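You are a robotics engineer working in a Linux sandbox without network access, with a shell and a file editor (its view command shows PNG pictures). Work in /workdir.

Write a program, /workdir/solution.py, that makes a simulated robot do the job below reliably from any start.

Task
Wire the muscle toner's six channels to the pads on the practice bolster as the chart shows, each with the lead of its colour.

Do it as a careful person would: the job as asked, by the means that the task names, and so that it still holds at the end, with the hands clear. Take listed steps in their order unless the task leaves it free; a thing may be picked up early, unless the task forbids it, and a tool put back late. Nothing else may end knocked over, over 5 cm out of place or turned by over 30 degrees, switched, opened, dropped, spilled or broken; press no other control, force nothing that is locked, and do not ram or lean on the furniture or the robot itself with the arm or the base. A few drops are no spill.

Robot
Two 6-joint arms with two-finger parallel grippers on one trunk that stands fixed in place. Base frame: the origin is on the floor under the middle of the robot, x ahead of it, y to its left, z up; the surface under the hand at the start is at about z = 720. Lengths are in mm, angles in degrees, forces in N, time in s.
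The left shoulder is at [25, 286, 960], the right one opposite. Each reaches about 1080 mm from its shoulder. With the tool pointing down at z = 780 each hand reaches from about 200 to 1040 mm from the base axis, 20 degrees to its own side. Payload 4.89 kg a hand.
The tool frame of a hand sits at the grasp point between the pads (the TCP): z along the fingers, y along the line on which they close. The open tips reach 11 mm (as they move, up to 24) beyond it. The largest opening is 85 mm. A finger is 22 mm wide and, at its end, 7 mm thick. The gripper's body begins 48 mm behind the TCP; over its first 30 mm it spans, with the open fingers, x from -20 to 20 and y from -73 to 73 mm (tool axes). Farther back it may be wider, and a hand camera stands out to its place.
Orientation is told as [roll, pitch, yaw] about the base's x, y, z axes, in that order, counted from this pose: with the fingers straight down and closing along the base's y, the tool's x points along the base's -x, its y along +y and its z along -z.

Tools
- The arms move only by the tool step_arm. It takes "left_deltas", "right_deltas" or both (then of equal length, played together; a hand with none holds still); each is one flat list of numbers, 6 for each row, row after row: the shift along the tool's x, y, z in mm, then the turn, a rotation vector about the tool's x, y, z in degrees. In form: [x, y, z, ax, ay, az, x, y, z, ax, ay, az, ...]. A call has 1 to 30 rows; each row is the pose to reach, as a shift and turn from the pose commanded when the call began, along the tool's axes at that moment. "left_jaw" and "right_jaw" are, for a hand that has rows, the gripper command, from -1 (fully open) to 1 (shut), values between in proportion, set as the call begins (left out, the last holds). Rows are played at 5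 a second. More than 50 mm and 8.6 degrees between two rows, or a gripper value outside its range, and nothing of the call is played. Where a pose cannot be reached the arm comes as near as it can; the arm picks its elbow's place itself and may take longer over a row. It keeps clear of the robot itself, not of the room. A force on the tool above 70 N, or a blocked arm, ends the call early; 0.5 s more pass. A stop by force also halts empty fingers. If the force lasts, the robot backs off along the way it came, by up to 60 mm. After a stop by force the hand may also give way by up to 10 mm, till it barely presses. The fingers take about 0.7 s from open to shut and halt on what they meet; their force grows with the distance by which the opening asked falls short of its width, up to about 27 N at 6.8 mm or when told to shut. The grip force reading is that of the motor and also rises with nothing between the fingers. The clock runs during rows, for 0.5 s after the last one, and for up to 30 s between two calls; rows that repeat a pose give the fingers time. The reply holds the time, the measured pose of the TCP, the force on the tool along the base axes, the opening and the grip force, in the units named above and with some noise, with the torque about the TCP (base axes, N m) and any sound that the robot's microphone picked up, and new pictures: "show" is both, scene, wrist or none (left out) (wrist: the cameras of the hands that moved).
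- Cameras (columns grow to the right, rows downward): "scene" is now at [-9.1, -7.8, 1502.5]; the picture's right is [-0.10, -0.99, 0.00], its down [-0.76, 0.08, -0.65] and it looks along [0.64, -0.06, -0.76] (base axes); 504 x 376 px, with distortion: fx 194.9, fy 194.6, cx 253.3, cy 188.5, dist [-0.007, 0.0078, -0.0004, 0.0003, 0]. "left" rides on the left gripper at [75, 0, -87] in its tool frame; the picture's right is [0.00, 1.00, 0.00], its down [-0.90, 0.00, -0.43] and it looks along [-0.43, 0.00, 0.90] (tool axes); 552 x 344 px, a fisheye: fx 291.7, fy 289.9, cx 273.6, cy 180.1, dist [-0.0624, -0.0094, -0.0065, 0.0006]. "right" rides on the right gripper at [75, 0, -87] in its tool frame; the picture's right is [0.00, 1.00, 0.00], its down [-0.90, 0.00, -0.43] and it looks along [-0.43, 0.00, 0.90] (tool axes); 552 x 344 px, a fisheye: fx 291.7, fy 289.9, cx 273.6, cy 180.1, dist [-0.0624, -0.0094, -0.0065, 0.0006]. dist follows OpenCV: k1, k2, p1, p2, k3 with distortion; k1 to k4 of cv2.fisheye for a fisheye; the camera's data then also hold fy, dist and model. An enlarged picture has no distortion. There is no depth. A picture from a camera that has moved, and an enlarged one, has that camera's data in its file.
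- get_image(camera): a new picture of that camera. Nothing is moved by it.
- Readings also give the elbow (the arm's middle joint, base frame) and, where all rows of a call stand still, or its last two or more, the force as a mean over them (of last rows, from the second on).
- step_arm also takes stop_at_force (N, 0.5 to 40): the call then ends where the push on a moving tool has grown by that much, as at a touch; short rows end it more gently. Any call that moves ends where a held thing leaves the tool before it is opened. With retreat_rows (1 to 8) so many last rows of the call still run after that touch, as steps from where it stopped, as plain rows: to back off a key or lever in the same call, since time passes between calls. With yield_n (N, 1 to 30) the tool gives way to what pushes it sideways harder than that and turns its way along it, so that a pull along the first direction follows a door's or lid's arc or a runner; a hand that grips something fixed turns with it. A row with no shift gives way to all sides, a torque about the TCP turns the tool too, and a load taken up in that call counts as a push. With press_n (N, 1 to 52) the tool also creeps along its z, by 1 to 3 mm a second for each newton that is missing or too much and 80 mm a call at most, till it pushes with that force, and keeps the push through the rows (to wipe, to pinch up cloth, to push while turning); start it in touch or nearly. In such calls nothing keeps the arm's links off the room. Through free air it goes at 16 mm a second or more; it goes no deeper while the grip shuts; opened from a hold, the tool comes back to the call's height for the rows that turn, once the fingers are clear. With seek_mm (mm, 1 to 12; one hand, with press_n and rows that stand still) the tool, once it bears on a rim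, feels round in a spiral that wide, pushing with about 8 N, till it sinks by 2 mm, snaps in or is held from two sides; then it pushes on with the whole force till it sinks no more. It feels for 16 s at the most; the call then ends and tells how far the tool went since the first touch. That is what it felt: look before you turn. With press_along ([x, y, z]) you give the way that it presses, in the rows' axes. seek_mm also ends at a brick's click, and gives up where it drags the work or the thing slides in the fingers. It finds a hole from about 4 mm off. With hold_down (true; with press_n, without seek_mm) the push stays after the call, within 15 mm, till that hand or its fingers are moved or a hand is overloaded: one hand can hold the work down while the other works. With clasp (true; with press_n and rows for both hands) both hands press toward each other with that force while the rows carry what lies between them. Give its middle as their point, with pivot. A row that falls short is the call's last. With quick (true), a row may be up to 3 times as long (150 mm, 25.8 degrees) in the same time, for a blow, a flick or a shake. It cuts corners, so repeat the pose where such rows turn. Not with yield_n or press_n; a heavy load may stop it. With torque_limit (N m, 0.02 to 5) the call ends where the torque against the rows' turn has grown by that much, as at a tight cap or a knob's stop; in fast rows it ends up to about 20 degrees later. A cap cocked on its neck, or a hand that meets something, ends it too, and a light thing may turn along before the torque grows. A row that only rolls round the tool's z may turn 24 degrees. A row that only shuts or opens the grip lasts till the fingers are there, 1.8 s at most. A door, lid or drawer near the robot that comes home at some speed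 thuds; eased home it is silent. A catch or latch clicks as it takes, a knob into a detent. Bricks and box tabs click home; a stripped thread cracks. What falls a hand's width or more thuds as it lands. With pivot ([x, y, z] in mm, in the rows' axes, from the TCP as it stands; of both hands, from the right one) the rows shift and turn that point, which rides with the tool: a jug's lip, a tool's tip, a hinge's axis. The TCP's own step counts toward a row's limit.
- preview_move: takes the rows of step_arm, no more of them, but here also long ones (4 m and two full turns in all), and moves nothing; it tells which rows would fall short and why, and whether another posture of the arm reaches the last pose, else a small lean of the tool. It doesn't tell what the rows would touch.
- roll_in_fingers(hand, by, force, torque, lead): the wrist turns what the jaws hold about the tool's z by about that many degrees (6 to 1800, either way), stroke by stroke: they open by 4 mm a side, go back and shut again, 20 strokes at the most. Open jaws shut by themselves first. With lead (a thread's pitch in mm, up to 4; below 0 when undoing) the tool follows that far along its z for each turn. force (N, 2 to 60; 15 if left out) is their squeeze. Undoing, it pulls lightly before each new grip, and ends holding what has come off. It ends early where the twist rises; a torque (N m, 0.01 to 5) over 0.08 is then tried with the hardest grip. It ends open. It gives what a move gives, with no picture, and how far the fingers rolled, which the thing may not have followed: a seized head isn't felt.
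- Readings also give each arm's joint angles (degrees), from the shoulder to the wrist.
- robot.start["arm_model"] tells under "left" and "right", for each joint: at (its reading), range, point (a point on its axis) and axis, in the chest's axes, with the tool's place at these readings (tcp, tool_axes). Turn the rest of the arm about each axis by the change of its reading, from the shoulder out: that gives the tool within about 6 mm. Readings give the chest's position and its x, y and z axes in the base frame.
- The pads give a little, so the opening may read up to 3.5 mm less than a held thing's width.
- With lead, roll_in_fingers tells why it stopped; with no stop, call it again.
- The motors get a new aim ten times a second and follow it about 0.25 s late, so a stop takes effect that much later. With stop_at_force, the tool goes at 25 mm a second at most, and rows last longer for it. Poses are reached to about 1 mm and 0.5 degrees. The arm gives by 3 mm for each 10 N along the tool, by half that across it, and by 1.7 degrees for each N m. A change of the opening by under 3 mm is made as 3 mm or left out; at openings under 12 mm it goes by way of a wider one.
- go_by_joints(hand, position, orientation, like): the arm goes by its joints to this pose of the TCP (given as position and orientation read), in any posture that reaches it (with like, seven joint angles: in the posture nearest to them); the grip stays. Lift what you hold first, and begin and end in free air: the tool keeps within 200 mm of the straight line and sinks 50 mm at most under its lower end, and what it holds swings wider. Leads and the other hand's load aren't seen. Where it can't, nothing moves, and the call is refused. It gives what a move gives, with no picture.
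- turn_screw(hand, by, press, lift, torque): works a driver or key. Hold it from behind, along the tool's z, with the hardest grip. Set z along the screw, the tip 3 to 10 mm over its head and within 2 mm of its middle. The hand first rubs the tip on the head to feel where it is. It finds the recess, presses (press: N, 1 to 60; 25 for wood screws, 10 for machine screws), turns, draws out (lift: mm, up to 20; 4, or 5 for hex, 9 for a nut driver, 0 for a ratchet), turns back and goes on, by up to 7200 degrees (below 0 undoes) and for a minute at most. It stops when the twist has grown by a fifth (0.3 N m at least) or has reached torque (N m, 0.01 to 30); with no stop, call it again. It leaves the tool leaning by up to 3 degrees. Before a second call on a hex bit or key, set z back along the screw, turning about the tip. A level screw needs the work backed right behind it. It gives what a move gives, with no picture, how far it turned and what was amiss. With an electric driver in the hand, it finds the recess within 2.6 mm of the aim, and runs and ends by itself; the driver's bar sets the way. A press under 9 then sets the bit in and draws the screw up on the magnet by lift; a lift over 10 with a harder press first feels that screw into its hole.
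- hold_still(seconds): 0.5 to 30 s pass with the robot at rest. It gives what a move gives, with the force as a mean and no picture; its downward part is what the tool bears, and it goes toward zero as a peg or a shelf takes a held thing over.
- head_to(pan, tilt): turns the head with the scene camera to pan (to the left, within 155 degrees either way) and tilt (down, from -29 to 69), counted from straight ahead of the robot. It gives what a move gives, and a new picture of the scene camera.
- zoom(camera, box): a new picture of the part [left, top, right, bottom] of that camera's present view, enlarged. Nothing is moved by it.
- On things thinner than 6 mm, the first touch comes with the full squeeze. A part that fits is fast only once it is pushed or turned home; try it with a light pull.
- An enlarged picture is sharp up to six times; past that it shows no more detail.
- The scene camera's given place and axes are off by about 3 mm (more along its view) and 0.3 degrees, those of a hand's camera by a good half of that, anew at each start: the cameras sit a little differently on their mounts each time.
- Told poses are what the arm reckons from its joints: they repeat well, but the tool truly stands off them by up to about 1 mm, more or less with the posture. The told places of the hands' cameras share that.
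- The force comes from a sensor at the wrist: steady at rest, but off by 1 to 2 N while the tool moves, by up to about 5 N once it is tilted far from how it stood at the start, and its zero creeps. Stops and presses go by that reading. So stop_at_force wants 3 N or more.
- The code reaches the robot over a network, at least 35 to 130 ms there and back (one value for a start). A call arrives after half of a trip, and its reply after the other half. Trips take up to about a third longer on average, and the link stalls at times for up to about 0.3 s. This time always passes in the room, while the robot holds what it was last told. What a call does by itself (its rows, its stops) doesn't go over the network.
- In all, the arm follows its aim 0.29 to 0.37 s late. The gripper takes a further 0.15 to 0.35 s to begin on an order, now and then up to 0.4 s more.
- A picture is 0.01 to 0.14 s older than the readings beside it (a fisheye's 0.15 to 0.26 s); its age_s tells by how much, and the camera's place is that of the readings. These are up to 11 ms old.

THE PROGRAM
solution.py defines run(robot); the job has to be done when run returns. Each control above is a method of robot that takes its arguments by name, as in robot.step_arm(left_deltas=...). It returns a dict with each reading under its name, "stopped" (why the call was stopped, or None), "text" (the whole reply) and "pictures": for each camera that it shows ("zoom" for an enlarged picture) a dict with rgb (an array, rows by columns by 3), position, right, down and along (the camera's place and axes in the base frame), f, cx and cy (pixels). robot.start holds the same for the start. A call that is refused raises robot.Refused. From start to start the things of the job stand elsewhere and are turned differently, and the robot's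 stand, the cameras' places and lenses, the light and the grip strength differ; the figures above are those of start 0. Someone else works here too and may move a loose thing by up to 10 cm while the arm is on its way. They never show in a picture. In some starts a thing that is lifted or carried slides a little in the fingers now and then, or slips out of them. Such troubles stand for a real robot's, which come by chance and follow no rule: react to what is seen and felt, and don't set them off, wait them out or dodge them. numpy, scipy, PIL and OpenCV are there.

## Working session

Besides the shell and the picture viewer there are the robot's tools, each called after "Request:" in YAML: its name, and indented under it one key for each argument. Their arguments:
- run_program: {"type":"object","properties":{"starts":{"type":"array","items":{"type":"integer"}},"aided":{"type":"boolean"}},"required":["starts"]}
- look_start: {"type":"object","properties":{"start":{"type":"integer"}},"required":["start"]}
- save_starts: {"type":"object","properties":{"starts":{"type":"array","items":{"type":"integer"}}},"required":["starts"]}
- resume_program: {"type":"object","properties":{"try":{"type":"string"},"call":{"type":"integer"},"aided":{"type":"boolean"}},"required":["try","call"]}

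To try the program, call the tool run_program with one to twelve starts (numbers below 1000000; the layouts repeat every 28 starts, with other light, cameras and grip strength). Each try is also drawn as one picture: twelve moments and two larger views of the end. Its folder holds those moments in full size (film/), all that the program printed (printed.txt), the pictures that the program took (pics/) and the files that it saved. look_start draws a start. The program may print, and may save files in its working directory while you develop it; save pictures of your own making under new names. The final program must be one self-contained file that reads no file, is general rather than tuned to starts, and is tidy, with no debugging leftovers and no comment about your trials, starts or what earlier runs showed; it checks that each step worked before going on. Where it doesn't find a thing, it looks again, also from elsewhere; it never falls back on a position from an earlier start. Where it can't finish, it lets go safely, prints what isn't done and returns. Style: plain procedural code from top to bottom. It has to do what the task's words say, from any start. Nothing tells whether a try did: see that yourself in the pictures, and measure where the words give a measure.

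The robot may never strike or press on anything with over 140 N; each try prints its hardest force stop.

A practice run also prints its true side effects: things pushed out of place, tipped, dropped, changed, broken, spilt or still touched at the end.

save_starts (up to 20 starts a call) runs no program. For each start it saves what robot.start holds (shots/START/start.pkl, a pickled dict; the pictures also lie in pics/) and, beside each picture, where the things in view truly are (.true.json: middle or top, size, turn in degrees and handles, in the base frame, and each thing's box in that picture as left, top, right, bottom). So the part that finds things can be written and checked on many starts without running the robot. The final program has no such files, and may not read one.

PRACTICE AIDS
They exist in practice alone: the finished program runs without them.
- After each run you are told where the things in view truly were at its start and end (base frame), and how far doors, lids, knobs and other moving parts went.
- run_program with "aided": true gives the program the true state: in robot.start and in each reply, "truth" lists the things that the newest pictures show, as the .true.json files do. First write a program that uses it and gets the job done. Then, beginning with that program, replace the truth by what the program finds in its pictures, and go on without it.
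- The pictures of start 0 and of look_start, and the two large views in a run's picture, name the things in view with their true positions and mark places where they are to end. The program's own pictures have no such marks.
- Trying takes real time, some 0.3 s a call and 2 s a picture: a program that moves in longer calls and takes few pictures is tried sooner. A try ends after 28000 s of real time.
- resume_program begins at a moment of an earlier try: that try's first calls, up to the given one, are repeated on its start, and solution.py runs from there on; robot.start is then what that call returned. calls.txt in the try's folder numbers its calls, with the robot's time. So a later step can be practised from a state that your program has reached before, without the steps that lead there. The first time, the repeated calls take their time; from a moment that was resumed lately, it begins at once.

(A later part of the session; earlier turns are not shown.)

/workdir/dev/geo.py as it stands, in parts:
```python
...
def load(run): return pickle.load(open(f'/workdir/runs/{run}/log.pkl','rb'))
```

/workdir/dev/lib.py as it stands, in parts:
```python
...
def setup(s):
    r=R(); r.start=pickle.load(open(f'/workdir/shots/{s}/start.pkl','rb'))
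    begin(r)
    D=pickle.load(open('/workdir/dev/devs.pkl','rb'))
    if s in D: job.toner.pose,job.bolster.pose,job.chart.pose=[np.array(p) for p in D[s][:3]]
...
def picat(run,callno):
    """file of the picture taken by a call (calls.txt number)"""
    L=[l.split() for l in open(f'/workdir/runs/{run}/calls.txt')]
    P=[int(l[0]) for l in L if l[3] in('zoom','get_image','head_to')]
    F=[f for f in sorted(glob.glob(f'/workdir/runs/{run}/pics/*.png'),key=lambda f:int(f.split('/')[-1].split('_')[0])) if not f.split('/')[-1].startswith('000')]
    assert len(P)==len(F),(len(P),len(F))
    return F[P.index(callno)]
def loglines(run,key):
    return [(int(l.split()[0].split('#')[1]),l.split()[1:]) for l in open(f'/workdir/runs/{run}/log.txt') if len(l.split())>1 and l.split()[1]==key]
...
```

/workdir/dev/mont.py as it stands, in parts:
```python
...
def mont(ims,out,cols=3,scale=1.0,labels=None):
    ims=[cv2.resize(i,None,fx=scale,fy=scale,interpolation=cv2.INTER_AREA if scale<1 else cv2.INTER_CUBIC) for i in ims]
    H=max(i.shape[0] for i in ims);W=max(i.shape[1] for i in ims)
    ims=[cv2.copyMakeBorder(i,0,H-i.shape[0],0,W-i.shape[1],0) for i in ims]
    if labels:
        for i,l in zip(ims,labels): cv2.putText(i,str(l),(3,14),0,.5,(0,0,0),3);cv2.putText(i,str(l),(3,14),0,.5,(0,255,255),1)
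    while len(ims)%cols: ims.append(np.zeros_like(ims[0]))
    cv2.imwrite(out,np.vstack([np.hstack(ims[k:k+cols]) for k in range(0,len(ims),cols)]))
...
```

```bash
cd /workdir; cat dev/src/d_arm.py dev/src/e_look.py
```

```text
# ---------------------------------------------------------------- moving the arms
# A stance is a position of the TCP with the tool's axes (the columns of a matrix), both in the base frame.

def call(tool, **arguments):
    reply = getattr(job.robot, tool)(**arguments)
    if "left_position" in reply:
        job.now = reply
    job.snapped = job.snapped or "snap" in "".join(line for line in reply["text"].splitlines() if line.startswith("heard"))
    snapshot()  #D
    return reply


def stance_of(hand):
    turn = Rotation.from_euler("xyz", job.now[hand + "_orientation"], degrees=True)
    return np.array(job.now[hand + "_position"], float), turn.as_matrix() @ DOWN


def force_on(hand):
    return np.array(job.now[hand + "_wrist_force"], float)


def opening(hand):
    return job.now[hand + "_gripper_width"]


def tool_axes(heading, lean=(0, 0, 0)):
    """Axes of a hand that stands upright across a plug of this heading and is then leant by a rotation vector."""
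    turn = Rotation.from_rotvec(lean, degrees=True) * Rotation.from_euler("z", heading, degrees=True)
    return turn.as_matrix() @ DOWN


def lean_and_heading(axes):
    side = np.cross(-UP, axes[:, 2])
    lean = side / max(length(side), 1e-9) * np.degrees(np.arctan2(length(side), -axes[2, 2]))
    upright = Rotation.from_rotvec(-lean, degrees=True).as_matrix() @ axes
    return np.r_[lean, heading_of(-upright[:, 0])]


def arm_model(hand):
    start = job.robot.start
    model, chest, turn = start["arm_model"][hand], np.array(start["chest position"]), np.array(start["chest axes"])
    at, limits, point, axis = (np.array(model[key], float)[JOINTS] for key in ("at", "range", "point", "axis"))
    return SimpleNamespace(at=at, limits=limits, point=point @ turn + chest, axis=axis @ turn / length(axis)[:, None],
                           tcp=np.array(model["tcp"]) @ turn + chest, axes=(np.array(model["tool_axes"]) @ turn).T)


def solve_arm(hand, position, axes):
    """Joint angles for a stance, or None where it is out of reach."""
    arm = job.arms[hand]
    angles = arm.at.copy()
    for _ in range(40):
        turns = Rotation.from_rotvec(arm.axis * (angles - arm.at)[:, None], degrees=True).as_matrix()
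        turn, shift, points, hinges = np.eye(3), np.zeros(3), [], []
        for point, axis, own in zip(arm.point, arm.axis, turns):
            points.append(turn @ point + shift)
            hinges.append(turn @ axis)
            shift, turn = shift + turn @ (point - own @ point), turn @ own
        tcp, tool = turn @ arm.tcp + shift, turn @ arm.axes
        error = np.r_[position - tcp, 200 * np.cross(tool[:, 2], axes[:, 2])]
        if length(error) < 0.5:
            angles[5] = wrap(angles[5] + Rotation.from_matrix(axes @ tool.T).as_rotvec(degrees=True) @ hinges[5])
            return angles
        slope = np.hstack([np.cross(hinges, tcp - np.array(points)), 200 * np.array(hinges)])[:5]
        change = np.degrees(np.linalg.solve(slope @ slope.T + 100 * np.eye(5), slope @ error))
        angles[:5] = np.clip(angles[:5] + change * min(1, 20 / abs(change).max()), *arm.limits[:5].T)
    return None


def reaches(hand, position, axes, bend=22):
    """Whether the arm gets to a stance with its elbow still bent."""
    angles = solve_arm(hand, position, axes)
    return angles is not None and angles[2] > bend


def wrist_turn(hand, position, axes):
    """The axes nearest to these that the last joint's stops allow, and the turn of the hand's heading to them."""
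    angles = solve_arm(hand, position, axes)
    if angles is None:
        raise Trouble(f"the {hand} hand cannot reach a place")
    arm, now = job.arms[hand], job.now[hand + "_joint angles"][6]
    wanted = angles[5] + np.array([-360, 0, 360])
    allowed = np.clip(wanted, *(arm.limits[5] + [3, -3]))
    best = np.argmin(abs(allowed - now) + abs(allowed - wanted) * (6 if job.held[hand] else 20))
    sense = np.sign(arm.axis[5, 2])
    roll = Rotation.from_euler("z", sense * (wanted - allowed)[best], degrees=True).as_matrix()
    return axes @ roll, sense * (allowed[best] - now)


def course(hand, position, axes):
    """Start and end (position, lean, heading) of a straight move, turning the way that the last joint allows."""
    here, now = stance_of(hand)
    axes, turn = wrist_turn(hand, position, axes)
    start, end = np.r_[here, lean_and_heading(now)], np.r_[position, lean_and_heading(axes)]
    end[6] = start[6] + turn + wrap(end[6] - start[6] - turn)
    return start, end


def jaw_order(width):
    return 1 - 2 * width / 85


def move(goals, step=45.0, rest=1, jaws=None, gently=False, **options):
    """Take hands (a dict of stances) straight to their goals together; False if something stopped them."""
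    courses = {hand: course(hand, *goal) for hand, goal in goals.items()}
    count = max(max(length((b - a)[:3]) / step, length((b - a)[3:]) / 8, 1) for a, b in courses.values())
    shares = np.linspace(0, 1, int(np.ceil(count * (1.6 if gently else 1))) + 1)[1:]
    if gently:
        shares = (1 - np.cos(np.pi * shares)) / 2
    orders = {hand + "_jaw": jaw_order(width) for hand, width in (jaws or {}).items()}
    for part in np.array_split(shares, (len(shares) - 1) // 27 + 1):
        for hand, (start, end) in courses.items():
            here, now = stance_of(hand)
            ways = start + (end - start) * np.r_[part, [1.0] * rest * int(part[-1] == 1)][:, None]
            turns = Rotation.from_matrix([now.T @ tool_axes(way[6], way[3:6]) for way in ways]).as_rotvec(degrees=True)
            orders[hand + "_deltas"] = np.hstack([(ways[:, :3] - here) @ now, turns]).ravel().tolist()
        call("step_arm", **orders, **options)
        if job.now["stopped"]:
            break
    for hand, goal in goals.items():  #D
        note("  move", hand, goal[0].round(), "off", stance_of(hand)[0] - goal[0], np.round(job.now[hand + "_orientation"]), "F", force_on(hand), "w", opening(hand), "j7", job.now[hand + "_joint angles"][6], extra())  #D
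    return not job.now["stopped"]


def travel(goals, **options):
    """Move through free air, and make sure that the hands got there."""
    free = move(goals, **options)
    if not free or any(length(stance_of(hand)[0] - goal[0]) > 15 for hand, goal in goals.items()):
        raise Trouble("a hand was held up on its way")


def shift(hand, by, rows=1, rest=1, **options):
    """Shift the pose that a hand was last told, and with it any push that it exerts; False if a force stopped it."""
    row = np.r_[np.asarray(by, float) @ stance_of(hand)[1], 0, 0, 0]
    shares = np.r_[np.arange(1, rows + 1) / rows, [1.0] * rest]
    call("step_arm", **{hand + "_deltas": (shares[:, None] * row).ravel().tolist()}, **options)
    note("  shift", hand, by, "at", stance_of(hand)[0], "F", force_on(hand), "w", opening(hand), extra())  #D
    return not job.now["stopped"]


def set_jaws(hand, width):
    shift(hand, np.zeros(3), rest=3, **{hand + "_jaw": jaw_order(width)})


def picture(camera):
    return call("get_image", camera=camera)["pictures"][camera]


def enlarged(camera, view, points):
    """An enlarged picture of the part of a camera's present view that holds these points."""
    pixels = project(view, np.asarray(points, float))
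    size = np.array(view["rgb"].shape[1::-1], float)
    shape = size / size[0] if camera == "scene" else np.ones(2)
    half = np.minimum((np.ptp(pixels, axis=0) / shape).max() * shape, size) / 2
    middle = np.clip((pixels.min(0) + pixels.max(0)) / 2, half, size - half)
    return call("zoom", camera=camera, box=np.r_[middle - half, middle + half].tolist())["pictures"]["zoom"]


def box_round(middle, half):
    return middle + half * np.array([[1, 0, 0], [-1, 0, 0], [0, 1, 0], [0, -1, 0]])


# ---------------------------------------------------------------- looking round

def park(*hands):
    """Take empty hands up and out of the head camera's view of the table."""
    for hand in hands:
        position, axes = stance_of(hand)
        if position[2] < TABLE + 130:
            shift(hand, -100 * axes[:, 2], rows=3, rest=0)
    goals = {hand: (np.array(PARKING[hand][0]), tool_axes(PARKING[hand][1])) for hand in hands}
    goals = {hand: goal for hand, goal in goals.items() if length(goal[0] - stance_of(hand)[0]) > 10}
    if goals:
        travel(goals, rest=0)


def locate(device, view, whole):
    """Find a device anywhere in the picture of the whole table, then closely; returns the close picture."""
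    rough, _ = fit_device(whole, device.look(whole), device, np.r_[WORK_MIDDLE[:2], 0], (420, 550, 90), 11)
    middle = to_base(rough, device.edges[:, :3].mean(0))
    close = enlarged("scene", view, box_round(middle, 230 if device is job.chart else 190))
    device.pose, score = fit_device(close, device.look(close), device, rough, (70, 70, 12), 5)
    note("locate", device.name, rough, device.pose, score)  #D
    if score < 0.25:
        raise Trouble(f"the {device.name} is not in sight")
    return close


def survey():
    """Find the toner, the bolster, the chart and the mat, and read which lead goes where."""
    for pan, tilt in ((0, 50), (15, 42), (-15, 42)):
        view = call("head_to", pan=pan, tilt=tilt)["pictures"]["scene"]
        whole = enlarged("scene", view, np.vstack([box_round(WORK_MIDDLE + z * UP, 520) for z in (0, 100)]))
        try:
            locate(job.toner, view, whole)
            pads = locate(job.bolster, view, whole)
            job.wiring = job.wiring or read_chart(locate(job.chart, view, whole), job.chart, pads, job.bolster)
        except Trouble:
            continue
        guess = np.r_[to_base(job.bolster.pose, (-160, -135, 0))[:2], job.bolster.pose[2]]
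        job.mat.pose, score = fit_device(whole, greenness(whole), job.mat, guess, (150, 150, 20), 8)
        note("mat", job.mat.pose, score, job.wiring)  #D
        if job.wiring and score > 0.12:
            return
    raise Trouble("the toner, the bolster, the chart and the mat could not all be made out")


def to_device(device, points):
    away = points - to_base(device.pose, np.zeros(3))
    return np.stack([away @ unit(device.pose[2]), away @ unit(device.pose[2] - 90), away[..., 2]], -1)


def room_round(points):
    """Distance from each point to the nearest of the toner, the bolster and the chart's board."""
    def from_box(local, low, high):
        return length(np.maximum(np.maximum(low - local, local - high), 0))

    board = to_device(job.chart, points) @ np.array([[0.866, 0, -0.5], on_chart(1, 0), on_chart(0, 1)]).T
    bolster = to_device(job.bolster, points)
    return np.min([from_box(to_device(job.toner, points), (0, -139, 0), (149, 139, 92)),
                   from_box(bolster, (-16, -157, 0), (72, 157, 42)), from_box(bolster, (0, -133, 0), (56, 133, 69)),
                   from_box(board, (-3, -210, 0), (3, 210, 300))], 0)


def room_to_edge(points):
    """How far each point lies inside the table's front and right edges."""
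    local = to_device(job.mat, points)
    return np.minimum(local[..., 0] - TABLE_FRONT, TABLE_RIGHT - local[..., 1])


def hole_of(device, colour):
    return device.holes[job.wiring[colour][device is job.bolster]]


def seat(device, colour, back=0.0, up=0.0):
    """The place of a lead's plug when it is home in a device, or that far before and above it."""
    return to_base(device.pose, hole_of(device, colour) + (-BARREL - back, 0, up))


def seated_in(colour):
    return [device for device in (job.toner, job.bolster) if (colour, device.name) in job.seated]


def lead_masks(pic):
    """The colour masks without what is no lead: the room, the chart's print, things behind the toner, broad patches."""
    def patch(device, middle, down, width, height):
        return outline(pic, to_base(device.pose, grid(np.asarray(middle), (0, 1, 0), down, width, height, 20)))

    masks = colour_masks(pic)
    other = (~patch(job.mat, (400, -20, 0), (1, 0, 0), 1400, 1000) | patch(job.toner, (300, -265, 50), (1, 0, 0), 800, 600)
             | patch(job.chart, on_chart(0, 125), on_chart(0, 1), 360, 220))
    broad = np.ones((int(22 * pixels_per_mm(pic)),) * 2)
    for mask in masks.values():
        mask[other | (cv2.dilate(cv2.morphologyEx(mask, cv2.MORPH_OPEN, broad), broad) > 0)] = 0
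    return masks


def loose_plugs(pic, masks, colour, middle, size, step):
    """A lead's plugs that lie on the table, best first."""
    plugs = []
    for plug in find_plugs(pic, masks[colour], middle, size, step):
        sight = np.asarray(pic["position"]) - plug.place
        line = plug.place + np.arange(0, 300, 4)[:, None] * sight / sight[2]
        seated = any(length(line - seat(device, colour)).min() < 22 for device in seated_in(colour))
        if plug.score > 0.5 and not seated and room_round(line).min() > 0 and room_to_edge(plug.place) > -10:
            plug.colour = colour
            plugs.append(plug)
    return plugs


def table_picture():
    """One large picture of the work, put together from enlarged parts of the head camera's view."""
    view = picture("scene")
    parts = [((300, 60, 0), 700), ((110, -260, 0), 250), ((110, 90, 0), 250), ((120, 440, 0), 240), ((480, 450, 0), 290)]
    tiles = [enlarged("scene", view, box_round(to_base(job.mat.pose, middle), half)) for middle, half in parts]
    pic = {key: tiles[0][key] for key in ("position", "right", "down", "along")}
    scale = 1100 / tiles[0]["f"]
    height, width = (scale * np.array(tiles[0]["rgb"].shape[:2])).astype(int)
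    pic.update(f=1100.0, cx=scale * tiles[0]["cx"], cy=scale * tiles[0]["cy"], rgb=np.zeros((height, width, 3), np.uint8))
    for tile in tiles:
        ratio = pic["f"] / tile["f"]
        warp = np.array([[ratio, 0, pic["cx"] - ratio * tile["cx"]], [0, ratio, pic["cy"] - ratio * tile["cy"]]])
        part = cv2.warpAffine(tile["rgb"], warp, (width, height), borderMode=cv2.BORDER_REPLICATE)
        inside = cv2.warpAffine(np.ones(tile["rgb"].shape[:2], np.uint8), warp, (width, height), flags=cv2.INTER_NEAREST) > 0
        gain = 1.0 if tile is tiles[0] else np.median(pic["rgb"][inside][::9] / (part[inside][::9] + 0.01), 0)
        pic["rgb"][inside] = np.clip(part[inside] * gain, 0, 255)
    return pic


def fit_again(pic, device, hidden, reach=110):
    """Find a device near its last place in a picture, of which some pixels are hidden; False if it is not there."""
    image = device.look(pic)
    image[hidden > 0] = np.nan
    pose, score = fit_device(pic, image, device, device.pose, (reach, reach, 12), 5)
    note("fit", device.name, pose, "by", pose - device.pose, "score", score)  #D
    if score > 0.15:
        device.pose = pose
    return score > 0.15


def seat_shows(device, colour):
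    """How much of a plug's barrel is seen at its seat."""
    barrel = grid(seat(device, colour, 2), unit(device.pose[2]), unit(device.pose[2] + 90), 20, 8, 1.0)
    return sample(job.view, job.masks[colour], barrel).mean()


def look_over_table():
    """Bring the places of the devices, the leads and the loose plugs up to date."""
    job.view = pic = table_picture()
    leads = cv2.dilate(sum(lead_masks(pic).values()), None)
    if not all([fit_again(pic, device, leads) for device in (job.toner, job.bolster, job.chart)]):
        survey()
        job.view = pic = table_picture()
    job.masks = lead_masks(pic)
    note("seats", [10 * seat_shows(getattr(job, name), colour) for colour, name in job.seated])  #D
    job.seated = {(colour, name) for colour, name in job.seated if seat_shows(getattr(job, name), colour) > 0.1}
    middle = to_base(job.mat.pose, (300, 60, 0))
    job.plugs = [plug for colour in LEADS
                 for plug in loose_plugs(pic, job.masks, colour, middle, 1300, 1.2)[:2 - len(seated_in(colour))]]
    keep_view()  #D


def keep_view():  #D
    import pickle  #D
    im = job.view["rgb"][:, :, ::-1]  #D
    with open("view_%03d.pkl" % CALLS[0], "wb") as f:  #D
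        pickle.dump((dict(job.view, rgb=cv2.imencode(".png", im)[1]), [d.pose for d in (job.toner, job.bolster, job.chart, job.mat)], job.wiring, job.seated, [vars(p) for p in job.plugs]), f)  #D
def clear_spot(near, colour):
    """A spot near a point where the left hand can take a plug that lies clear of other leads, devices and edges."""
    heading = job.mat.pose[2]
    points = grid(to_base(job.mat.pose, (130, 100, 0)), unit(heading - 90), unit(heading), 1000, 300, 2.0)
    others = sample(job.view, sum(mask for name, mask in job.masks.items() if name != colour), points)
    room = 2.0 * cv2.distanceTransform((cv2.blur(others, (3, 3)) < 0.3).astype(np.uint8), cv2.DIST_L2, 5)
    worth = (np.minimum(room, 55) + 2 * np.minimum(room_round(points), 100) + 2 * np.minimum(room_to_edge(points), 90)
             - length((points - near)[..., :2]) / 4
             - 2 * np.maximum(length((points - job.arms["left"].point[0])[..., :2]) - 840, 0))
    for device in seated_in(colour):
        worth -= 3 * np.maximum(length(points - seat(device, colour)) - (LEAD_LENGTH - 130), 0)
    return points.reshape(-1, 3)[worth.argmax()]
```

```bash
cd /workdir; cat dev/src/f_pick.py dev/src/g_plug.py dev/src/h_run.py
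```

```text
# ---------------------------------------------------------------- picking up and carrying plugs

def grasp_stance(plug, along=-5.0):
    """The stance in which the fingertips stand on the table on either side of a plug's barrel."""
    return plug.place + along * unit(plug.heading) + (FINGERTIP - RADIUS) * UP, tool_axes(plug.heading)


def hand_room(position, axes):
    return (room_round(position + HAND_SHAPE[:, :3] @ axes.T) - HAND_SHAPE[:, 3]).min()


def can_take(hand, plug):
    position, axes = grasp_stance(plug)
    return reaches(hand, position, axes, 15) and reaches(hand, position + 70 * UP, axes, 10) and hand_room(position, axes) > 0


def clutter(pic, masks, plug, along=-5.0):
    """The share of the table under the two fingers that is taken up by cords."""
    leads = sum(masks.values())
    middle = plug.place + along * unit(plug.heading) - 3 * UP
    prints = [grid(middle + side * 13 * unit(plug.heading + 90), unit(plug.heading), unit(plug.heading + 90), 24, 7, 1.0)
              for side in (-1, 1)]
    return sample(pic, leads, np.vstack(prints)).mean()


def look_closely(hand, plug):
    """Bring the hand over a plug and find it again with the hand's camera; also tells where along it to grip."""
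    for _ in range(4):
        over, axes = grasp_stance(plug, 15)
        over = over + 65 * UP
        if length((stance_of(hand)[0] - over)[:2]) > 80 and reaches(hand, over + 50 * UP, axes, 5):
            travel({hand: (over + 50 * UP, axes)}, rest=0, jaws={hand: 24})
        travel({hand: (over, axes)}, rest=2, jaws={hand: 24})
        pic = picture(hand)
        masks = lead_masks(pic)
        plugs = loose_plugs(pic, masks, plug.colour, plug.place, 300, 0.7)
        note("close", plug.colour, *[np.r_[p.place[:2], p.heading, p.score * 10] for p in plugs])  #D
        if not plugs:
            break
        seen = max(plugs, key=lambda other: other.score - length(other.place - plug.place) / 120)
        if length(seen.place - plug.place) < 35 and abs(wrap(seen.heading - plug.heading)) < 30:
            note("clutter", [100 * clutter(pic, masks, seen, along) for along in (-11, -8, -5, -2, 1)])  #D
            return seen, min((-5, -2, -8, 1, -11), key=lambda along: clutter(pic, masks, seen, along) + abs(along + 5) / 400)
        plug = seen
        if not can_take(hand, plug):
            break
    raise Trouble(f"the {plug.colour} plug is not where it was")


def pick(hand, plug):
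    """Take a plug by its barrel, as deep between the fingers as the table allows; False if the grip is shallow."""
    plug, along = look_closely(hand, plug)
    low, axes = grasp_stance(plug, along)
    travel({hand: (low + 20 * UP, axes)}, step=25)
    if move({hand: (low + 5.5 * UP, axes)}, step=5, rest=0, stop_at_force=4):
        set_jaws(hand, 16)
        shift(hand, -12 * UP, rows=4, rest=0, stop_at_force=3.5)
    raised = stance_of(hand)[0][2] - low[2]
    shift(hand, 1.5 * UP, rest=0)
    set_jaws(hand, 0)
    position, axes = stance_of(hand)
    lying = plug.place + (raised if abs(raised) < 2 else 0) * UP
    offset = axes.T @ (lying - position) * (1, 0, 1)
    note("PICK", hand, plug.colour, "along", along, "raised", raised, "width", opening(hand), "offset", offset)  #D
    if opening(hand) < 10.5:
        set_jaws(hand, 22)
        raise Trouble(f"the {plug.colour} plug did not come between the fingers")
    job.held[hand] = SimpleNamespace(colour=plug.colour, heading=plug.heading, offset=offset)
    firm = raised < 2.5 and opening(hand) < 13.2
    carry(hand, (position + 30 * UP, axes), step=15, rest=0)
    return firm


def carry(hand, stance, step=35.0, **options):
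    """Move a hand that holds a plug, and make sure that it still holds it."""
    free = move({hand: stance}, step=step, **options)
    if not free:
        call("hold_still", seconds=1)
    check_grip(hand)
    if not free or length(stance_of(hand)[0] - stance[0]) > 15:
        raise Trouble(f"the {hand} hand was held up on its way")


def check_grip(hand):
    if opening(hand) < 9:
        colour, job.held[hand] = job.held[hand].colour, None
        raise Trouble(f"the {colour} plug has slipped out of the fingers")


def plug_place(hand):
    position, axes = stance_of(hand)
    return position + axes @ job.held[hand].offset


def holding(hand, place, heading, toward=None):
    """The stance that puts the held plug at a place, the fingers leant toward a heading as far as the reach demands."""
    if toward is None:
        toward = heading_of(place - job.arms[hand].point[0])
    for lean in range(0, 81, 5):
        axes = tool_axes(heading, lean * unit(toward - 90))
        if reaches(hand, place - axes @ job.held[hand].offset, axes):
            return place - axes @ job.held[hand].offset, axes
    raise Trouble(f"the {hand} hand cannot reach a place")


def put_down(hand, spot, heading):
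    """Lay the held plug on the table at a spot and leave it there."""
    height = 45 + 90 * (room_round(np.linspace(plug_place(hand), spot + 45 * UP, 30)).min() < 60)
    carry(hand, holding(hand, spot + height * UP, heading), rest=0)
    carry(hand, holding(hand, spot + 22 * UP, heading))
    shift(hand, -20 * UP, rows=4, rest=0, stop_at_force=3.5)
    let_go(hand)


def let_go(hand):
    set_jaws(hand, 24)
    job.held[hand] = None
    shift(hand, -85 * stance_of(hand)[1][:, 2], rows=4, rest=0)


def lay_out(colour):
    """Draw the held lead up clear of the others, and trail it down along the front of the devices, toward the toner."""
    heading, here = job.toner.pose[2] + 90, plug_place("left") * (1, 1, 0) + TABLE * UP
    socket = seat(job.toner, colour, 70)
    far = to_device(job.bolster, socket - (LEAD_LENGTH + 30) * unit(heading))[1]
    spot = clear_spot(to_base(job.bolster.pose, (-80, min(far, 370), 0)), colour)
    note("lay", colour, "spot", to_device(job.bolster, spot))  #D
    carry("left", holding("left", here + 0.5 * LEAD_LENGTH * UP, job.held["left"].heading), step=30, rest=0)
    carry("left", holding("left", here + (LEAD_LENGTH + 10) * UP, heading), step=30, rest=0)
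    along = unit(heading_of(socket - spot))
    carry("left", holding("left", spot + 50 * along + (LEAD_LENGTH - 10) * UP, heading), gently=True)
    carry("left", holding("left", spot + 60 * along + (LEAD_LENGTH - 42) * UP, heading), step=1.5, rest=0)
    carry("left", holding("left", spot + 200 * along + (LEAD_LENGTH - 100) * UP, heading), step=15, rest=0)
    carry("left", holding("left", socket + 90 * UP, heading), step=30, rest=0)


# ---------------------------------------------------------------- holding the devices

def pressing(point, turn):
    """The stance in which the right hand, leant far over, has the lower edge of its fingertips on a point."""
    toward = heading_of(point - job.arms["right"].point[0]) + turn
    axes = tool_axes(toward + 180, 60 * unit(toward - 90))
    return point - axes @ (-11, 0, FINGERTIP), axes


def holding_down(device, along, nearer=0.0):
    """Where the right hand holds a device, as near to a hole as the left hand allows; None if it is out of reach."""
    if device is job.bolster:
        spots = [((35, min(along + 138, 115), 69), 35)]
    else:
        spots = [((65, u + nearer, 93), turn) for u in np.linspace(min(along + 150, 126), 126, 8) for turn in (20, 8)]
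    for spot, turn in spots:
        position, axes = pressing(to_base(device.pose, spot), turn)
        if reaches("right", position, axes, 15):
            return position, axes
    return None


def toner_out_of_reach():
    """By how much the toner has to come along its row before the right hand can hold it."""
    return next((nearer for nearer in range(0, 100, 2) if holding_down(job.toner, 126, nearer)), 100)


def draw_toner(by):
    """Hook the left fingers over the toner's far end and draw it toward the right hand."""
    heading = job.toner.pose[2]
    hooks = [(to_base(job.toner.pose, (inward, -160, 76)), tool_axes(heading, lean * unit(heading - 75)))
             for inward in (50, 35, 20) for lean in (35, 45, 55)]
    hooks = [(tip - FINGERTIP * axes[:, 2], axes) for tip, axes in hooks]
    position, axes = next((hook for hook in hooks if reaches("left", hook[0] + 20 * UP, hook[1], 15)), hooks[-1])
    travel({"left": (position + 30 * UP - 90 * axes[:, 2], axes)}, jaws={"left": 0}, rest=0)
    travel({"left": (position + 35 * UP, axes)}, step=25)
    if move({"left": (position, axes)}, step=10, stop_at_force=6):
        if not shift("left", 35 * unit(heading - 90), rows=7, rest=0, stop_at_force=6):
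            shift("left", (by + 5) * unit(heading - 90), rows=8, stop_at_force=40)
        shift("left", 15 * unit(heading + 90), rows=2, rest=0)
    shift("left", 30 * UP - 90 * axes[:, 2], rows=4, rest=0)


def hold_down(stance):
    """Press the right fingers on a device's top, so that it does not slide."""
    position, axes = stance
    travel({"right": (position + 50 * UP - 110 * axes[:, 2], axes)}, jaws={"right": 10}, rest=0)
    travel({"right": (position + 15 * UP, axes)}, step=25)
    if shift("right", -28 * UP, rows=6, rest=0, stop_at_force=5):
        raise Trouble("the fingers did not meet the device's top")
    note("touch", stance_of("right")[0] - position)  #D
    shift("right", np.zeros(3), rest=9, press_n=HOLDING_FORCE, press_along=(-UP @ axes).tolist(), hold_down=True)


def lift_off():
    shift("right", 45 * UP, rows=3, rest=0)
    shift("right", 35 * UP - 110 * stance_of("right")[1][:, 2], rows=4, rest=0)


# ---------------------------------------------------------------- plugging in

def refit(device):
    """Find a device exactly from the left hand, which hovers before it."""
    pic = picture("left")
    hidden = cv2.dilate(sum(colour_masks(pic).values()), None, iterations=2)
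    cv2.fillPoly(hidden, [FINGERS_IN_VIEW], 1)
    image = np.where(hidden > 0, np.nan, brightness(pic))
    pose, score = fit_device(pic, image, device, device.pose, (17, 17, 5), 4)
    elsewhere = fit_device(pic, image, device, device.pose, (110, 110, 12), 5)[1]
    note("refit", device.name, pose, "by", pose - device.pose, "score", score, elsewhere)  #D
    if score < max(0.2, elsewhere - 0.03):
        raise Trouble(f"the {device.name} is not where it was")
    device.pose = pose


def before(device, back, up=0.0):
    """The stance in which the left hand holds its plug that far before and above its seat."""
    grip = job.held["left"]
    _, axes = holding("left", seat(device, grip.colour, -5, 50), device.pose[2], device.pose[2] + 90)
    return seat(device, grip.colour, back, up) - axes @ grip.offset, axes


def slot_view(device):
    """An enlarged picture of the held plug's front and what lies before it, seen between the fingers."""
    middle = plug_place("left") + 21 * unit(device.pose[2])
    return enlarged("left", picture("left"), box_round(middle, 26))


def measure_grip(pic):
    """Correct the record of where the plug sits in the fingers by the front edge of its barrel."""
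    grip, axes = job.held["left"], stance_of("left")[1]
    points = grid(plug_place("left") + axes @ (-10, 0, -RADIUS), axes[:, 1], -axes[:, 0], 24, 40, 0.1)
    mask = sample(pic, colour_masks(pic)[grip.colour], points)
    rows = np.flatnonzero((mask > 0.5).sum(1) > 30)
    if len(rows) < 30:
        raise Trouble(f"the {grip.colour} plug is not seen in the fingers")
    front = rows.max() / 10 - 10 + 0.3
    columns = np.flatnonzero(mask[max(0, rows.max() - 110):max(1, rows.max() - 60)].mean(0) > 0.5)
    aside = (columns.min() + columns.max()) / 20 - 12 if len(columns) else 0.0
    grip.offset = grip.offset + (BARREL - front, aside, 0)
    note("grip", "front", front - BARREL, "aside", aside, "wide", len(columns) / 10, "offset", grip.offset)  #D


def find_hole(pic, device, hole):
    """Where the dark hole lies that is expected at a point of a device's front."""
    points = grid(hole, unit(device.pose[2] - 90), UP, 22, 22, 0.2)
    face = cv2.GaussianBlur(sample(pic, brightness(pic), points), (0, 0), 3)
    spokes = [(int(round(18 * np.sin(t))), int(round(18 * np.cos(t)))) for t in np.radians(np.arange(0, 360, 45))]
    core = cv2.GaussianBlur(face, (0, 0), 4)
    contrast = np.sort([np.roll(face, spoke, (0, 1)) for spoke in spokes], 0)[1] - core
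    contrast = contrast[18:-18, 18:-18]
    row, column = np.unravel_index(contrast.argmax(), contrast.shape)
    note("hole", (column + 18) * 0.2 - 11, (row + 18) * 0.2 - 11, "contrast", contrast.max())  #D
    if contrast.max() < 0.15:
        return hole
    return on_plane(pic, project(pic, points[row + 18, column + 18]), hole, UP)


def steer(place):
    """Shift the held plug to a place, to within a millimetre, unless it touches something on the way."""
    for _ in range(3):
        error = place - plug_place("left")
        if length(error) < 0.7 or not shift("left", error, rows=int(length(error) / 5) + 1, stop_at_force=8):
            return


def start_plug(device):
    """Bring the pin before its hole and feel it in until it meets the catch; returns the hole's place."""
    colour, inward = job.held["left"].colour, unit(device.pose[2])
    carry("left", before(device, 24, 25), step=25, rest=0)
    carry("left", before(device, 22), step=5, rest=2, stop_at_force=10)
    pic = slot_view(device)
    measure_grip(pic)
    hole = find_hole(pic, device, to_base(device.pose, hole_of(device, colour)))
    job.snapped = False
    for width, up in ((3, 0), (4, 3), (4, -3)):
        steer(hole - (TIP + 5) * inward + up * UP)
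        shift("left", np.zeros(3), press_n=10, seek_mm=width, press_along=(inward @ stance_of("left")[1]).tolist())
        check_grip("left")
        tip = plug_place("left") + TIP * inward - hole
        note("START", colour, device.name, "depth", tip @ inward, "u", tip @ unit(device.pose[2] - 90), "z", tip[2], "snap", job.snapped, extra()[:120])  #D
        if job.snapped or (tip @ inward > 2.5 and "sank" in (job.now["stopped"] or "")):
            return hole
        shift("left", -8 * inward)
    raise Trouble(f"the {colour} plug does not go into the {device.name}")


def push_on(device, hole, force, depth):
    """Push a started plug on until it snaps in, or up to a force or a depth of its pin; then ease the push."""
    inward = unit(device.pose[2])
    pushes = []  #D
    while (not job.snapped and -force_on("left") @ inward < force and (hole - stance_of("left")[0]) @ inward > 11
           and (plug_place("left") - hole) @ inward + TIP < depth and opening("left") > 3):
        shift("left", 2.5 * inward)
        pushes.append("%.0f/%.1f" % (-force_on("left") @ inward, (plug_place("left") - hole) @ inward + TIP))  #D
    note("HOME", device.name, hole_of(device, job.held["left"].colour)[1], job.snapped, "w", opening("left"), *pushes)  #D
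    for _ in range(4):
        push = -force_on("left") @ inward
        if push > 7:
            shift("left", -push / 5 * inward)


def grip_anew(hole, along, deep):
    """Open the fingers round a plug whose pin rests in a hole, and shut them at another place along it."""
    place = plug_place("left") * (1, 1, 0) + hole[2] * UP
    job.held["left"].offset = np.array([along, job.held["left"].offset[1], deep])
    set_jaws("left", 18)
    shift("left", place - plug_place("left"), rows=3)
    set_jaws("left", 0)


def push_home(device, hole):
    """Push a plug home by its barrel or, where that takes more than the pads' friction, from behind its shoulder."""
    push_on(device, hole, 25, 17)
    if not job.snapped:
        measure_grip(slot_view(device))
        grip_anew(hole, -28, 16)
        push_on(device, hole, PUSHING_FORCE, 28)
        if not job.snapped:
            grip_anew(hole, -8, 18)
            check_grip("left")
            raise Trouble(f"the {job.held['left'].colour} plug did not snap into the {device.name}")


def plug_in(device):
    """Plug the lead that the left hand holds into a device, while the right hand holds the device down."""
    colour = job.held["left"].colour
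    carry("left", before(device, 35, 80), rest=2)
    refit(device)
    stance = holding_down(device, hole_of(device, colour)[1])
    if stance:
        hold_down(stance)
    push_home(device, start_plug(device))
    job.seated.add((colour, device.name))
    let_go("left")
    if stance:
        lift_off()


# ---------------------------------------------------------------- the job

def cord_core(colour):
    """A lead's mask without the thin fringes in which other leads blend into its colour."""
    return cv2.morphologyEx(job.masks[colour], cv2.MORPH_OPEN, cv2.getStructuringElement(cv2.MORPH_CROSS, (3, 3)))


def pieces(colour):
    """The pieces into which a lead's picture is cut by the cords that lie across it."""
    _, labels = cv2.connectedComponents(cv2.dilate(job.masks[colour].astype(np.uint8), np.ones((2, 2))))
    sizes = np.bincount(labels.ravel(), cord_core(colour).ravel())
    return [(labels == i).astype(np.uint8) for i in np.flatnonzero(sizes > 50)]


def leads_across(colour):
    """The colours of the leads that are seen in the gaps between a lead's pieces."""
    gaps = sum(cv2.dilate(piece, np.ones((17, 17))) for piece in pieces(colour)) > 1
    return [other for other in LEADS if other != colour and (cord_core(other) * gaps).sum() > 8]


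def next_plug():
    """The plug to take next: a half-wired lead's, unless a loose lead lies on that; else one that lies clear and on top."""
    half_wired = [colour for colour in LEADS if len(seated_in(colour)) == 1]
    in_the_way = [other for colour in half_wired for other in leads_across(colour) if not seated_in(other)]
    cuts = {colour: min(len(pieces(colour)), 5) for colour in LEADS}

    def cost(plug):
        return (30 * clutter(job.view, job.masks, plug) + cuts[plug.colour] + 3 * (not can_take("left", plug))
                + to_device(job.mat, plug.place)[0] / 100 - 4 * plug.score + 8 * job.failures[plug.colour]
                - 20 * (plug.colour in half_wired) - 35 * (plug.colour in in_the_way))

    plugs = [plug for plug in job.plugs if any(can_take(hand, plug) for hand in HANDS)]
    for p in job.plugs:  #D
        note("  plug", p.colour, to_device(job.bolster, p.place)[:2].round(), p.heading, "score", p.score, "clutter", clutter(job.view, job.masks, p), "pieces", cuts[p.colour], "take", [can_take(h, p) for h in HANDS], "cost", cost(p))  #D
    if in_the_way:  #D
        note("IN THE WAY", *in_the_way)  #D
    return min(plugs, key=cost, default=None)


def connect(plug):
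    """Plug in one end of a lead, the toner's first. A plug that is hard to take is only moved to a better place."""
    hand = "left" if can_take("left", plug) else "right"
    if not pick(hand, plug) or hand == "right":
        put_down(hand, clear_spot(plug.place + 100 * unit(plug.heading), plug.colour), job.held[hand].heading)
    elif (plug.colour, "toner") in job.seated:
        carry("left", holding("left", plug_place("left") + 100 * UP + 20 * unit(job.toner.pose[2] + 90), plug.heading), rest=0)
        carry("left", before(job.bolster, 70, 90), rest=0)
        plug_in(job.bolster)
    else:
        lay_out(plug.colour)
        plug_in(job.toner)


def back_out():
    """After a step has failed, take the hands off the devices and lay down what is held, beyond the bolster's end."""
    if job.held["left"] and room_round(plug_place("left")) < 50:
        position, axes = stance_of("left")
        move({"left": (position + 30 * axes[:, 0], axes)}, step=10, rest=0)
        shift("left", 70 * UP, rows=3, rest=0)
    if not job.held["right"] and stance_of("right")[1][2, 2] > -0.7:
        lift_off()
    for hand in HANDS:
        if job.held[hand]:
            try:
                park(*(other for other in HANDS if not job.held[other]))
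                spot = clear_spot(to_base(job.bolster.pose, (-80, 230, 0)), job.held[hand].colour)
                put_down(hand, spot, job.bolster.pose[2] - 90)
            except Trouble:
                pass
        if job.held[hand] or opening(hand) < 9:
            let_go(hand)


def begin(robot):
    job.robot, job.now = robot, robot.start
    job.arms = {hand: arm_model(hand) for hand in HANDS}
    job.toner, job.bolster, job.chart, job.mat = toner_model(), bolster_model(), chart_model(), mat_model()
    job.held, job.failures = dict.fromkeys(HANDS), dict.fromkeys(LEADS, 0)
    job.wiring, job.seated, job.snapped = None, set(), False


def run(robot):
    begin(robot)
    park(*HANDS)
    survey()
    drawn = 0
    for _ in range(2 * NLEADS + 8):
        look_over_table()
        plug = next_plug()
        if plug is None or len(job.seated) >= 2 * NLEADS:
            break
        try:
            if not job.seated and drawn < 40 and toner_out_of_reach():
                by = min(toner_out_of_reach() + 6, 42 - drawn)
                note("DRAW", by)  #D
                drawn += by
                draw_toner(by)
            else:
                connect(plug)
        except Trouble as trouble:
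            note("TROUBLE", plug.colour, str(trouble))  #D
            print(trouble)
            picture("scene")  #D
            job.failures[plug.colour] += 1
            back_out()
        park(*HANDS)
    print(len(job.seated), "seated")
```

```bash
cd /workdir; cat dev/lib.py dev/lg.sh dev/tv.py dev/z.py dev/sub.py dev/exp.sh dev/exp_base.py; ls runs | tail -30
```

```text
import glob,pickle,re,sys
src=''.join(open(f).read() for f in sorted(glob.glob('/workdir/dev/src/[a-z]_*.py'))).replace('open("log.txt", "w")','sys.stdout')
exec(src)
class R: pass
def setup(s):
    r=R(); r.start=pickle.load(open(f'/workdir/shots/{s}/start.pkl','rb'))
    begin(r)
    D=pickle.load(open('/workdir/dev/devs.pkl','rb'))
    if s in D: job.toner.pose,job.bolster.pose,job.chart.pose=[np.array(p) for p in D[s][:3]]
ST=[1,2,3,4,5,6,7,8,9,12,16,17]
def loadpic(f):
    import json
    p=json.load(open(f.replace('.png','.json'))); p=p.get('camera',p) if isinstance(p.get('camera'),dict) else p
    p={k:(np.array(v) if isinstance(v,list) else v) for k,v in p.items()}
    p['rgb']=cv2.imread(f)[:,:,::-1].copy(); return p
def loadview(f):
    pic,poses,job.wiring,job.seated,plugs=pickle.load(open(f,'rb'))
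    pic['rgb']=cv2.imdecode(pic['rgb'],1)[:,:,::-1].copy()
    for d,p in zip((job.toner,job.bolster,job.chart,job.mat),poses): d.pose=p
    job.view=pic; job.plugs=[SimpleNamespace(**p) for p in plugs]; return pic
def topview(pic,img=None,mid=(280,80),size=(1150,800),step=1.5):
    h=job.mat.pose[2]; G=grid(to_base(job.mat.pose,(*mid,2)),unit(h-90),-unit(h),*size,step)
    return sample(pic,pic['rgb'] if img is None else img,G)[:,:,::-1].copy()
def maskimg(M):
    o=np.zeros(M['red'].shape+(3,),np.uint8)
    for c in LEADS: o[M[c]>0]=LEADS[c]
    return o
sys.path.insert(0,'/workdir/dev')
from mont import mont
def picat(run,callno):
    """file of the picture taken by a call (calls.txt number)"""
    L=[l.split() for l in open(f'/workdir/runs/{run}/calls.txt')]
    P=[int(l[0]) for l in L if l[3] in('zoom','get_image','head_to')]
    F=[f for f in sorted(glob.glob(f'/workdir/runs/{run}/pics/*.png'),key=lambda f:int(f.split('/')[-1].split('_')[0])) if not f.split('/')[-1].startswith('000')]
    assert len(P)==len(F),(len(P),len(F))
    return F[P.index(callno)]
def loglines(run,key):
    return [(int(l.split()[0].split('#')[1]),l.split()[1:]) for l in open(f'/workdir/runs/{run}/log.txt') if len(l.split())>1 and l.split()[1]==key]
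def statesat(run):
    S={}
    with open(f'/workdir/runs/{run}/state.pkl','rb') as h:
        while True:
            try: n,s=pickle.load(h); S[n]=s
            except EOFError: return S
#!/bin/bash
# key lines of a try's log
for r in "$@"; do echo "== $r"; grep -v '  move\|  shift\|   push\|  plug \| fit \|locate\|likeness\| mat \|clutter\| close \| touch \| grip \| hole ' /workdir/runs/$r/log.txt | cut -c1-150; done
exec(open('/workdir/dev/lib.py').read())
setup(1); ims=[]; lab=[]
cols=int(sys.argv[1]); step=float(sys.argv[2])
for a in sys.argv[3:]:
    r,*sel=a.split(':')
    fs=sorted(glob.glob(f'/workdir/runs/{r}/view_*.pkl'))
    if sel: fs=[fs[int(i)] for i in sel[0].split(',')]
    for f in fs:
        p=loadview(f); im=topview(p,None,(300,80),(1150,780),step)
        for g in job.plugs:
            q=to_device(job.mat,g.place); cv2.circle(im,(int((q[1]-80+575)/step),int((300+390-q[0])/step)),int(30/step),(0,0,0),1)
        ims.append(im); lab.append(r+' '+f[-7:-4])
mont(ims,'/workdir/v/a.png',cols,1,lab)
import cv2,numpy as np,sys,glob,os
sys.path.insert(0,'/workdir/dev')
from mont import mont
r=sys.argv[1]; pat=sys.argv[2]; cols=int(sys.argv[3]); sc=float(sys.argv[4]) if len(sys.argv)>4 else 1
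fs=sorted(glob.glob(f'/workdir/runs/{r}/pics/{pat}.png'))
ims=[cv2.resize(cv2.imread(f),(int(504*sc),int(376*sc))) for f in fs]
mont(ims,'/workdir/v/a.png',cols,1,[os.path.basename(f) for f in fs])
def sub(p,a,b):
    p='/workdir/dev/src/'+p; s=open(p).read(); assert s.count(a)==1,(p,s.count(a),a); open(p,'w').write(s.replace(a,b))
def redef(p,name,new):
    import re
    p='/workdir/dev/src/'+p; s=open(p).read(); m=re.search(r'^def %s\(.*?(?=^def |^# ----|\Z)'%name,s,re.S|re.M); assert m,name
    open(p,'w').write(s[:m.start()]+(new.strip('\n')+'\n\n\n' if new.strip() else '')+s[m.end():])
#!/bin/bash
# exp.sh FILE TRY CALL
cd /workdir; python - "$@" <<'P'
import sys,glob,pickle
f,t,c=sys.argv[1],sys.argv[2],int(sys.argv[3])
exec(open('dev/lib.py').read())
st=None
with open(f'runs/{t}/state.pkl','rb') as h:
    while True:
        try: n,s=pickle.load(h)
        except EOFError: break
        if n<=c+1: st=s
s=int(t.split('start')[1]); 
try: setup(s)
except Exception: setup(0)
st['arms']=job.arms
out=''.join(open(x).read() for x in sorted(glob.glob('dev/src/[a-z]_*.py')))+'\nSTATE=%r\nCALLNO=%d\n'%(pickle.dumps(st),c)+open('dev/exp_base.py').read()+open(f).read()
open('solution.py','w').write(out)
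P


def resume(robot, folder, callno):
    import pickle
    begin_ = dict(robot.start)
    job.robot, job.now = robot, robot.start
    job.toner, job.bolster, job.chart, job.mat = toner_model(), bolster_model(), chart_model(), mat_model()
    state = pickle.loads(STATE)
    for k, v in state.items():
        if k in ("toner", "bolster", "chart", "mat"):
            getattr(job, k).pose = v
        else:
            setattr(job, k, v)
    job.failures = dict.fromkeys(LEADS, 0)
    CALLS[0] = callno
    call("hold_still", seconds=0.5)
015_start4
015_start5
015_start6
015_start7
015_start8
016_start8
017_start8
018_start8
020_start1
021_start1
021_start3
022_start1
023_start1
023_start3
023_start7
023_start8
024_start3
025_start1
026_start8
027_start1
028_start1
029_start0
029_start10
029_start2
029_start4
029_start5
029_start6
029_start8
029_start9
030_start9
```

```bash
cd /workdir; cat > dev/t_tilt.py <<'E'
exec(open('/workdir/dev/lib.py').read())
import os
setup(1)
rows=[]
for s in (0,2,4,5,6,8,9,10):
    run=f'029_start{s}'
    try: H=loglines(run,'hole'); ST_=loglines(run,'START'); HM=loglines(run,'HOME'); G=loglines(run,'grip'); PK=loglines(run,'PICK')
    except Exception as e: print(run,e); continue
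    for c,l in H:
        st=[x for x in ST_ if x[0]>c]
        if not st: continue
        st=st[0][1]
        hm=[x for x in HM if x[0]>c]
        pk=[x for x in PK if x[0]<c][-1][1]
        try: f1,f2=picat(run,c-1),picat(run,c)
        except Exception as e: print(run,c,e); continue
        rows.append(dict(run=run,call=c,colour=st[1],dev=st[2],depth=float(st[4]),z=float(st[8]),f1=f1,f2=f2,home=hm[0][1][3] if hm else None,along=float(pk[4]),raised=float(pk[6])))
print(len(rows))
pickle.dump(rows,open('dev/tilt_rows.pkl','wb'))
for r in rows[:3]: print(r)
E
python dev/t_tilt.py; cat dev/mont.py; cat runs/029_start9/pics/$(ls runs/029_start9/pics | grep left.json | sed -n 5p)
```

```text
76
{'run': '029_start0', 'call': 39, 'colour': 'blue', 'dev': 'toner', 'depth': 12.12, 'z': 0.14, 'f1': '/workdir/runs/029_start0/pics/049_left.png', 'f2': '/workdir/runs/029_start0/pics/050_zoom.png', 'home': '1.0', 'along': -5.0, 'raised': -0.1}
{'run': '029_start2', 'call': 57, 'colour': 'green', 'dev': 'toner', 'depth': 7.85, 'z': -0.21, 'f1': '/workdir/runs/029_start2/pics/069_left.png', 'f2': '/workdir/runs/029_start2/pics/070_zoom.png', 'home': '1.0', 'along': -5.0, 'raised': -0.3}
{'run': '029_start4', 'call': 38, 'colour': 'orange', 'dev': 'toner', 'depth': 6.34, 'z': 1.14, 'f1': '/workdir/runs/029_start4/pics/046_left.png', 'f2': '/workdir/runs/029_start4/pics/047_zoom.png', 'home': '1.0', 'along': -5.0, 'raised': 0.5}
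import sys,cv2,numpy as np
def mont(ims,out,cols=3,scale=1.0,labels=None):
    ims=[cv2.resize(i,None,fx=scale,fy=scale,interpolation=cv2.INTER_AREA if scale<1 else cv2.INTER_CUBIC) for i in ims]
    H=max(i.shape[0] for i in ims);W=max(i.shape[1] for i in ims)
    ims=[cv2.copyMakeBorder(i,0,H-i.shape[0],0,W-i.shape[1],0) for i in ims]
    if labels:
        for i,l in zip(ims,labels): cv2.putText(i,str(l),(3,14),0,.5,(0,0,0),3);cv2.putText(i,str(l),(3,14),0,.5,(0,255,255),1)
    while len(ims)%cols: ims.append(np.zeros_like(ims[0]))
    cv2.imwrite(out,np.vstack([np.hstack(ims[k:k+cols]) for k in range(0,len(ims),cols)]))
if __name__=='__main__':
    out,cols,scale=sys.argv[1],int(sys.argv[2]),float(sys.argv[3])
    mont([cv2.imread(f) for f in sys.argv[4:]],out,cols,scale,[f.split('/')[-1] for f in sys.argv[4:]])
{"position": [896.1, 390.1, 869.5], "right": [0.7217, 0.6921, 0.0086], "down": [0.6387, -0.6707, 0.3771], "along": [0.2668, -0.2666, -0.9262], "f": 291.7, "cx": 273.6, "cy": 180.1, "fy": 289.9, "dist": [-0.0624, -0.0094, -0.0065, 0.0006], "model": "fisheye", "age_s": 0.223}
```

```bash
cd /workdir; cat > dev/x.py <<'E'
exec(open('/workdir/dev/lib.py').read())
rows=pickle.load(open('dev/tilt_rows.pkl','rb'))
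rows.sort(key=lambda r:-r['z'])
sel=rows[:20]+rows[30:60:4]
ims=[cv2.resize(cv2.imread(r['f1'])[190:330,235:315],None,fx=2.6,fy=2.6,interpolation=cv2.INTER_CUBIC) for r in sel]
mont(ims,'v/a.png',7,1,['%s/%d z%.1f d%.0f %s'%(r['run'][9:],r['call'],r['z'],r['depth'],r['home'][0]) for r in sel])
E
python dev/x.py
```

```text
(no output)
```

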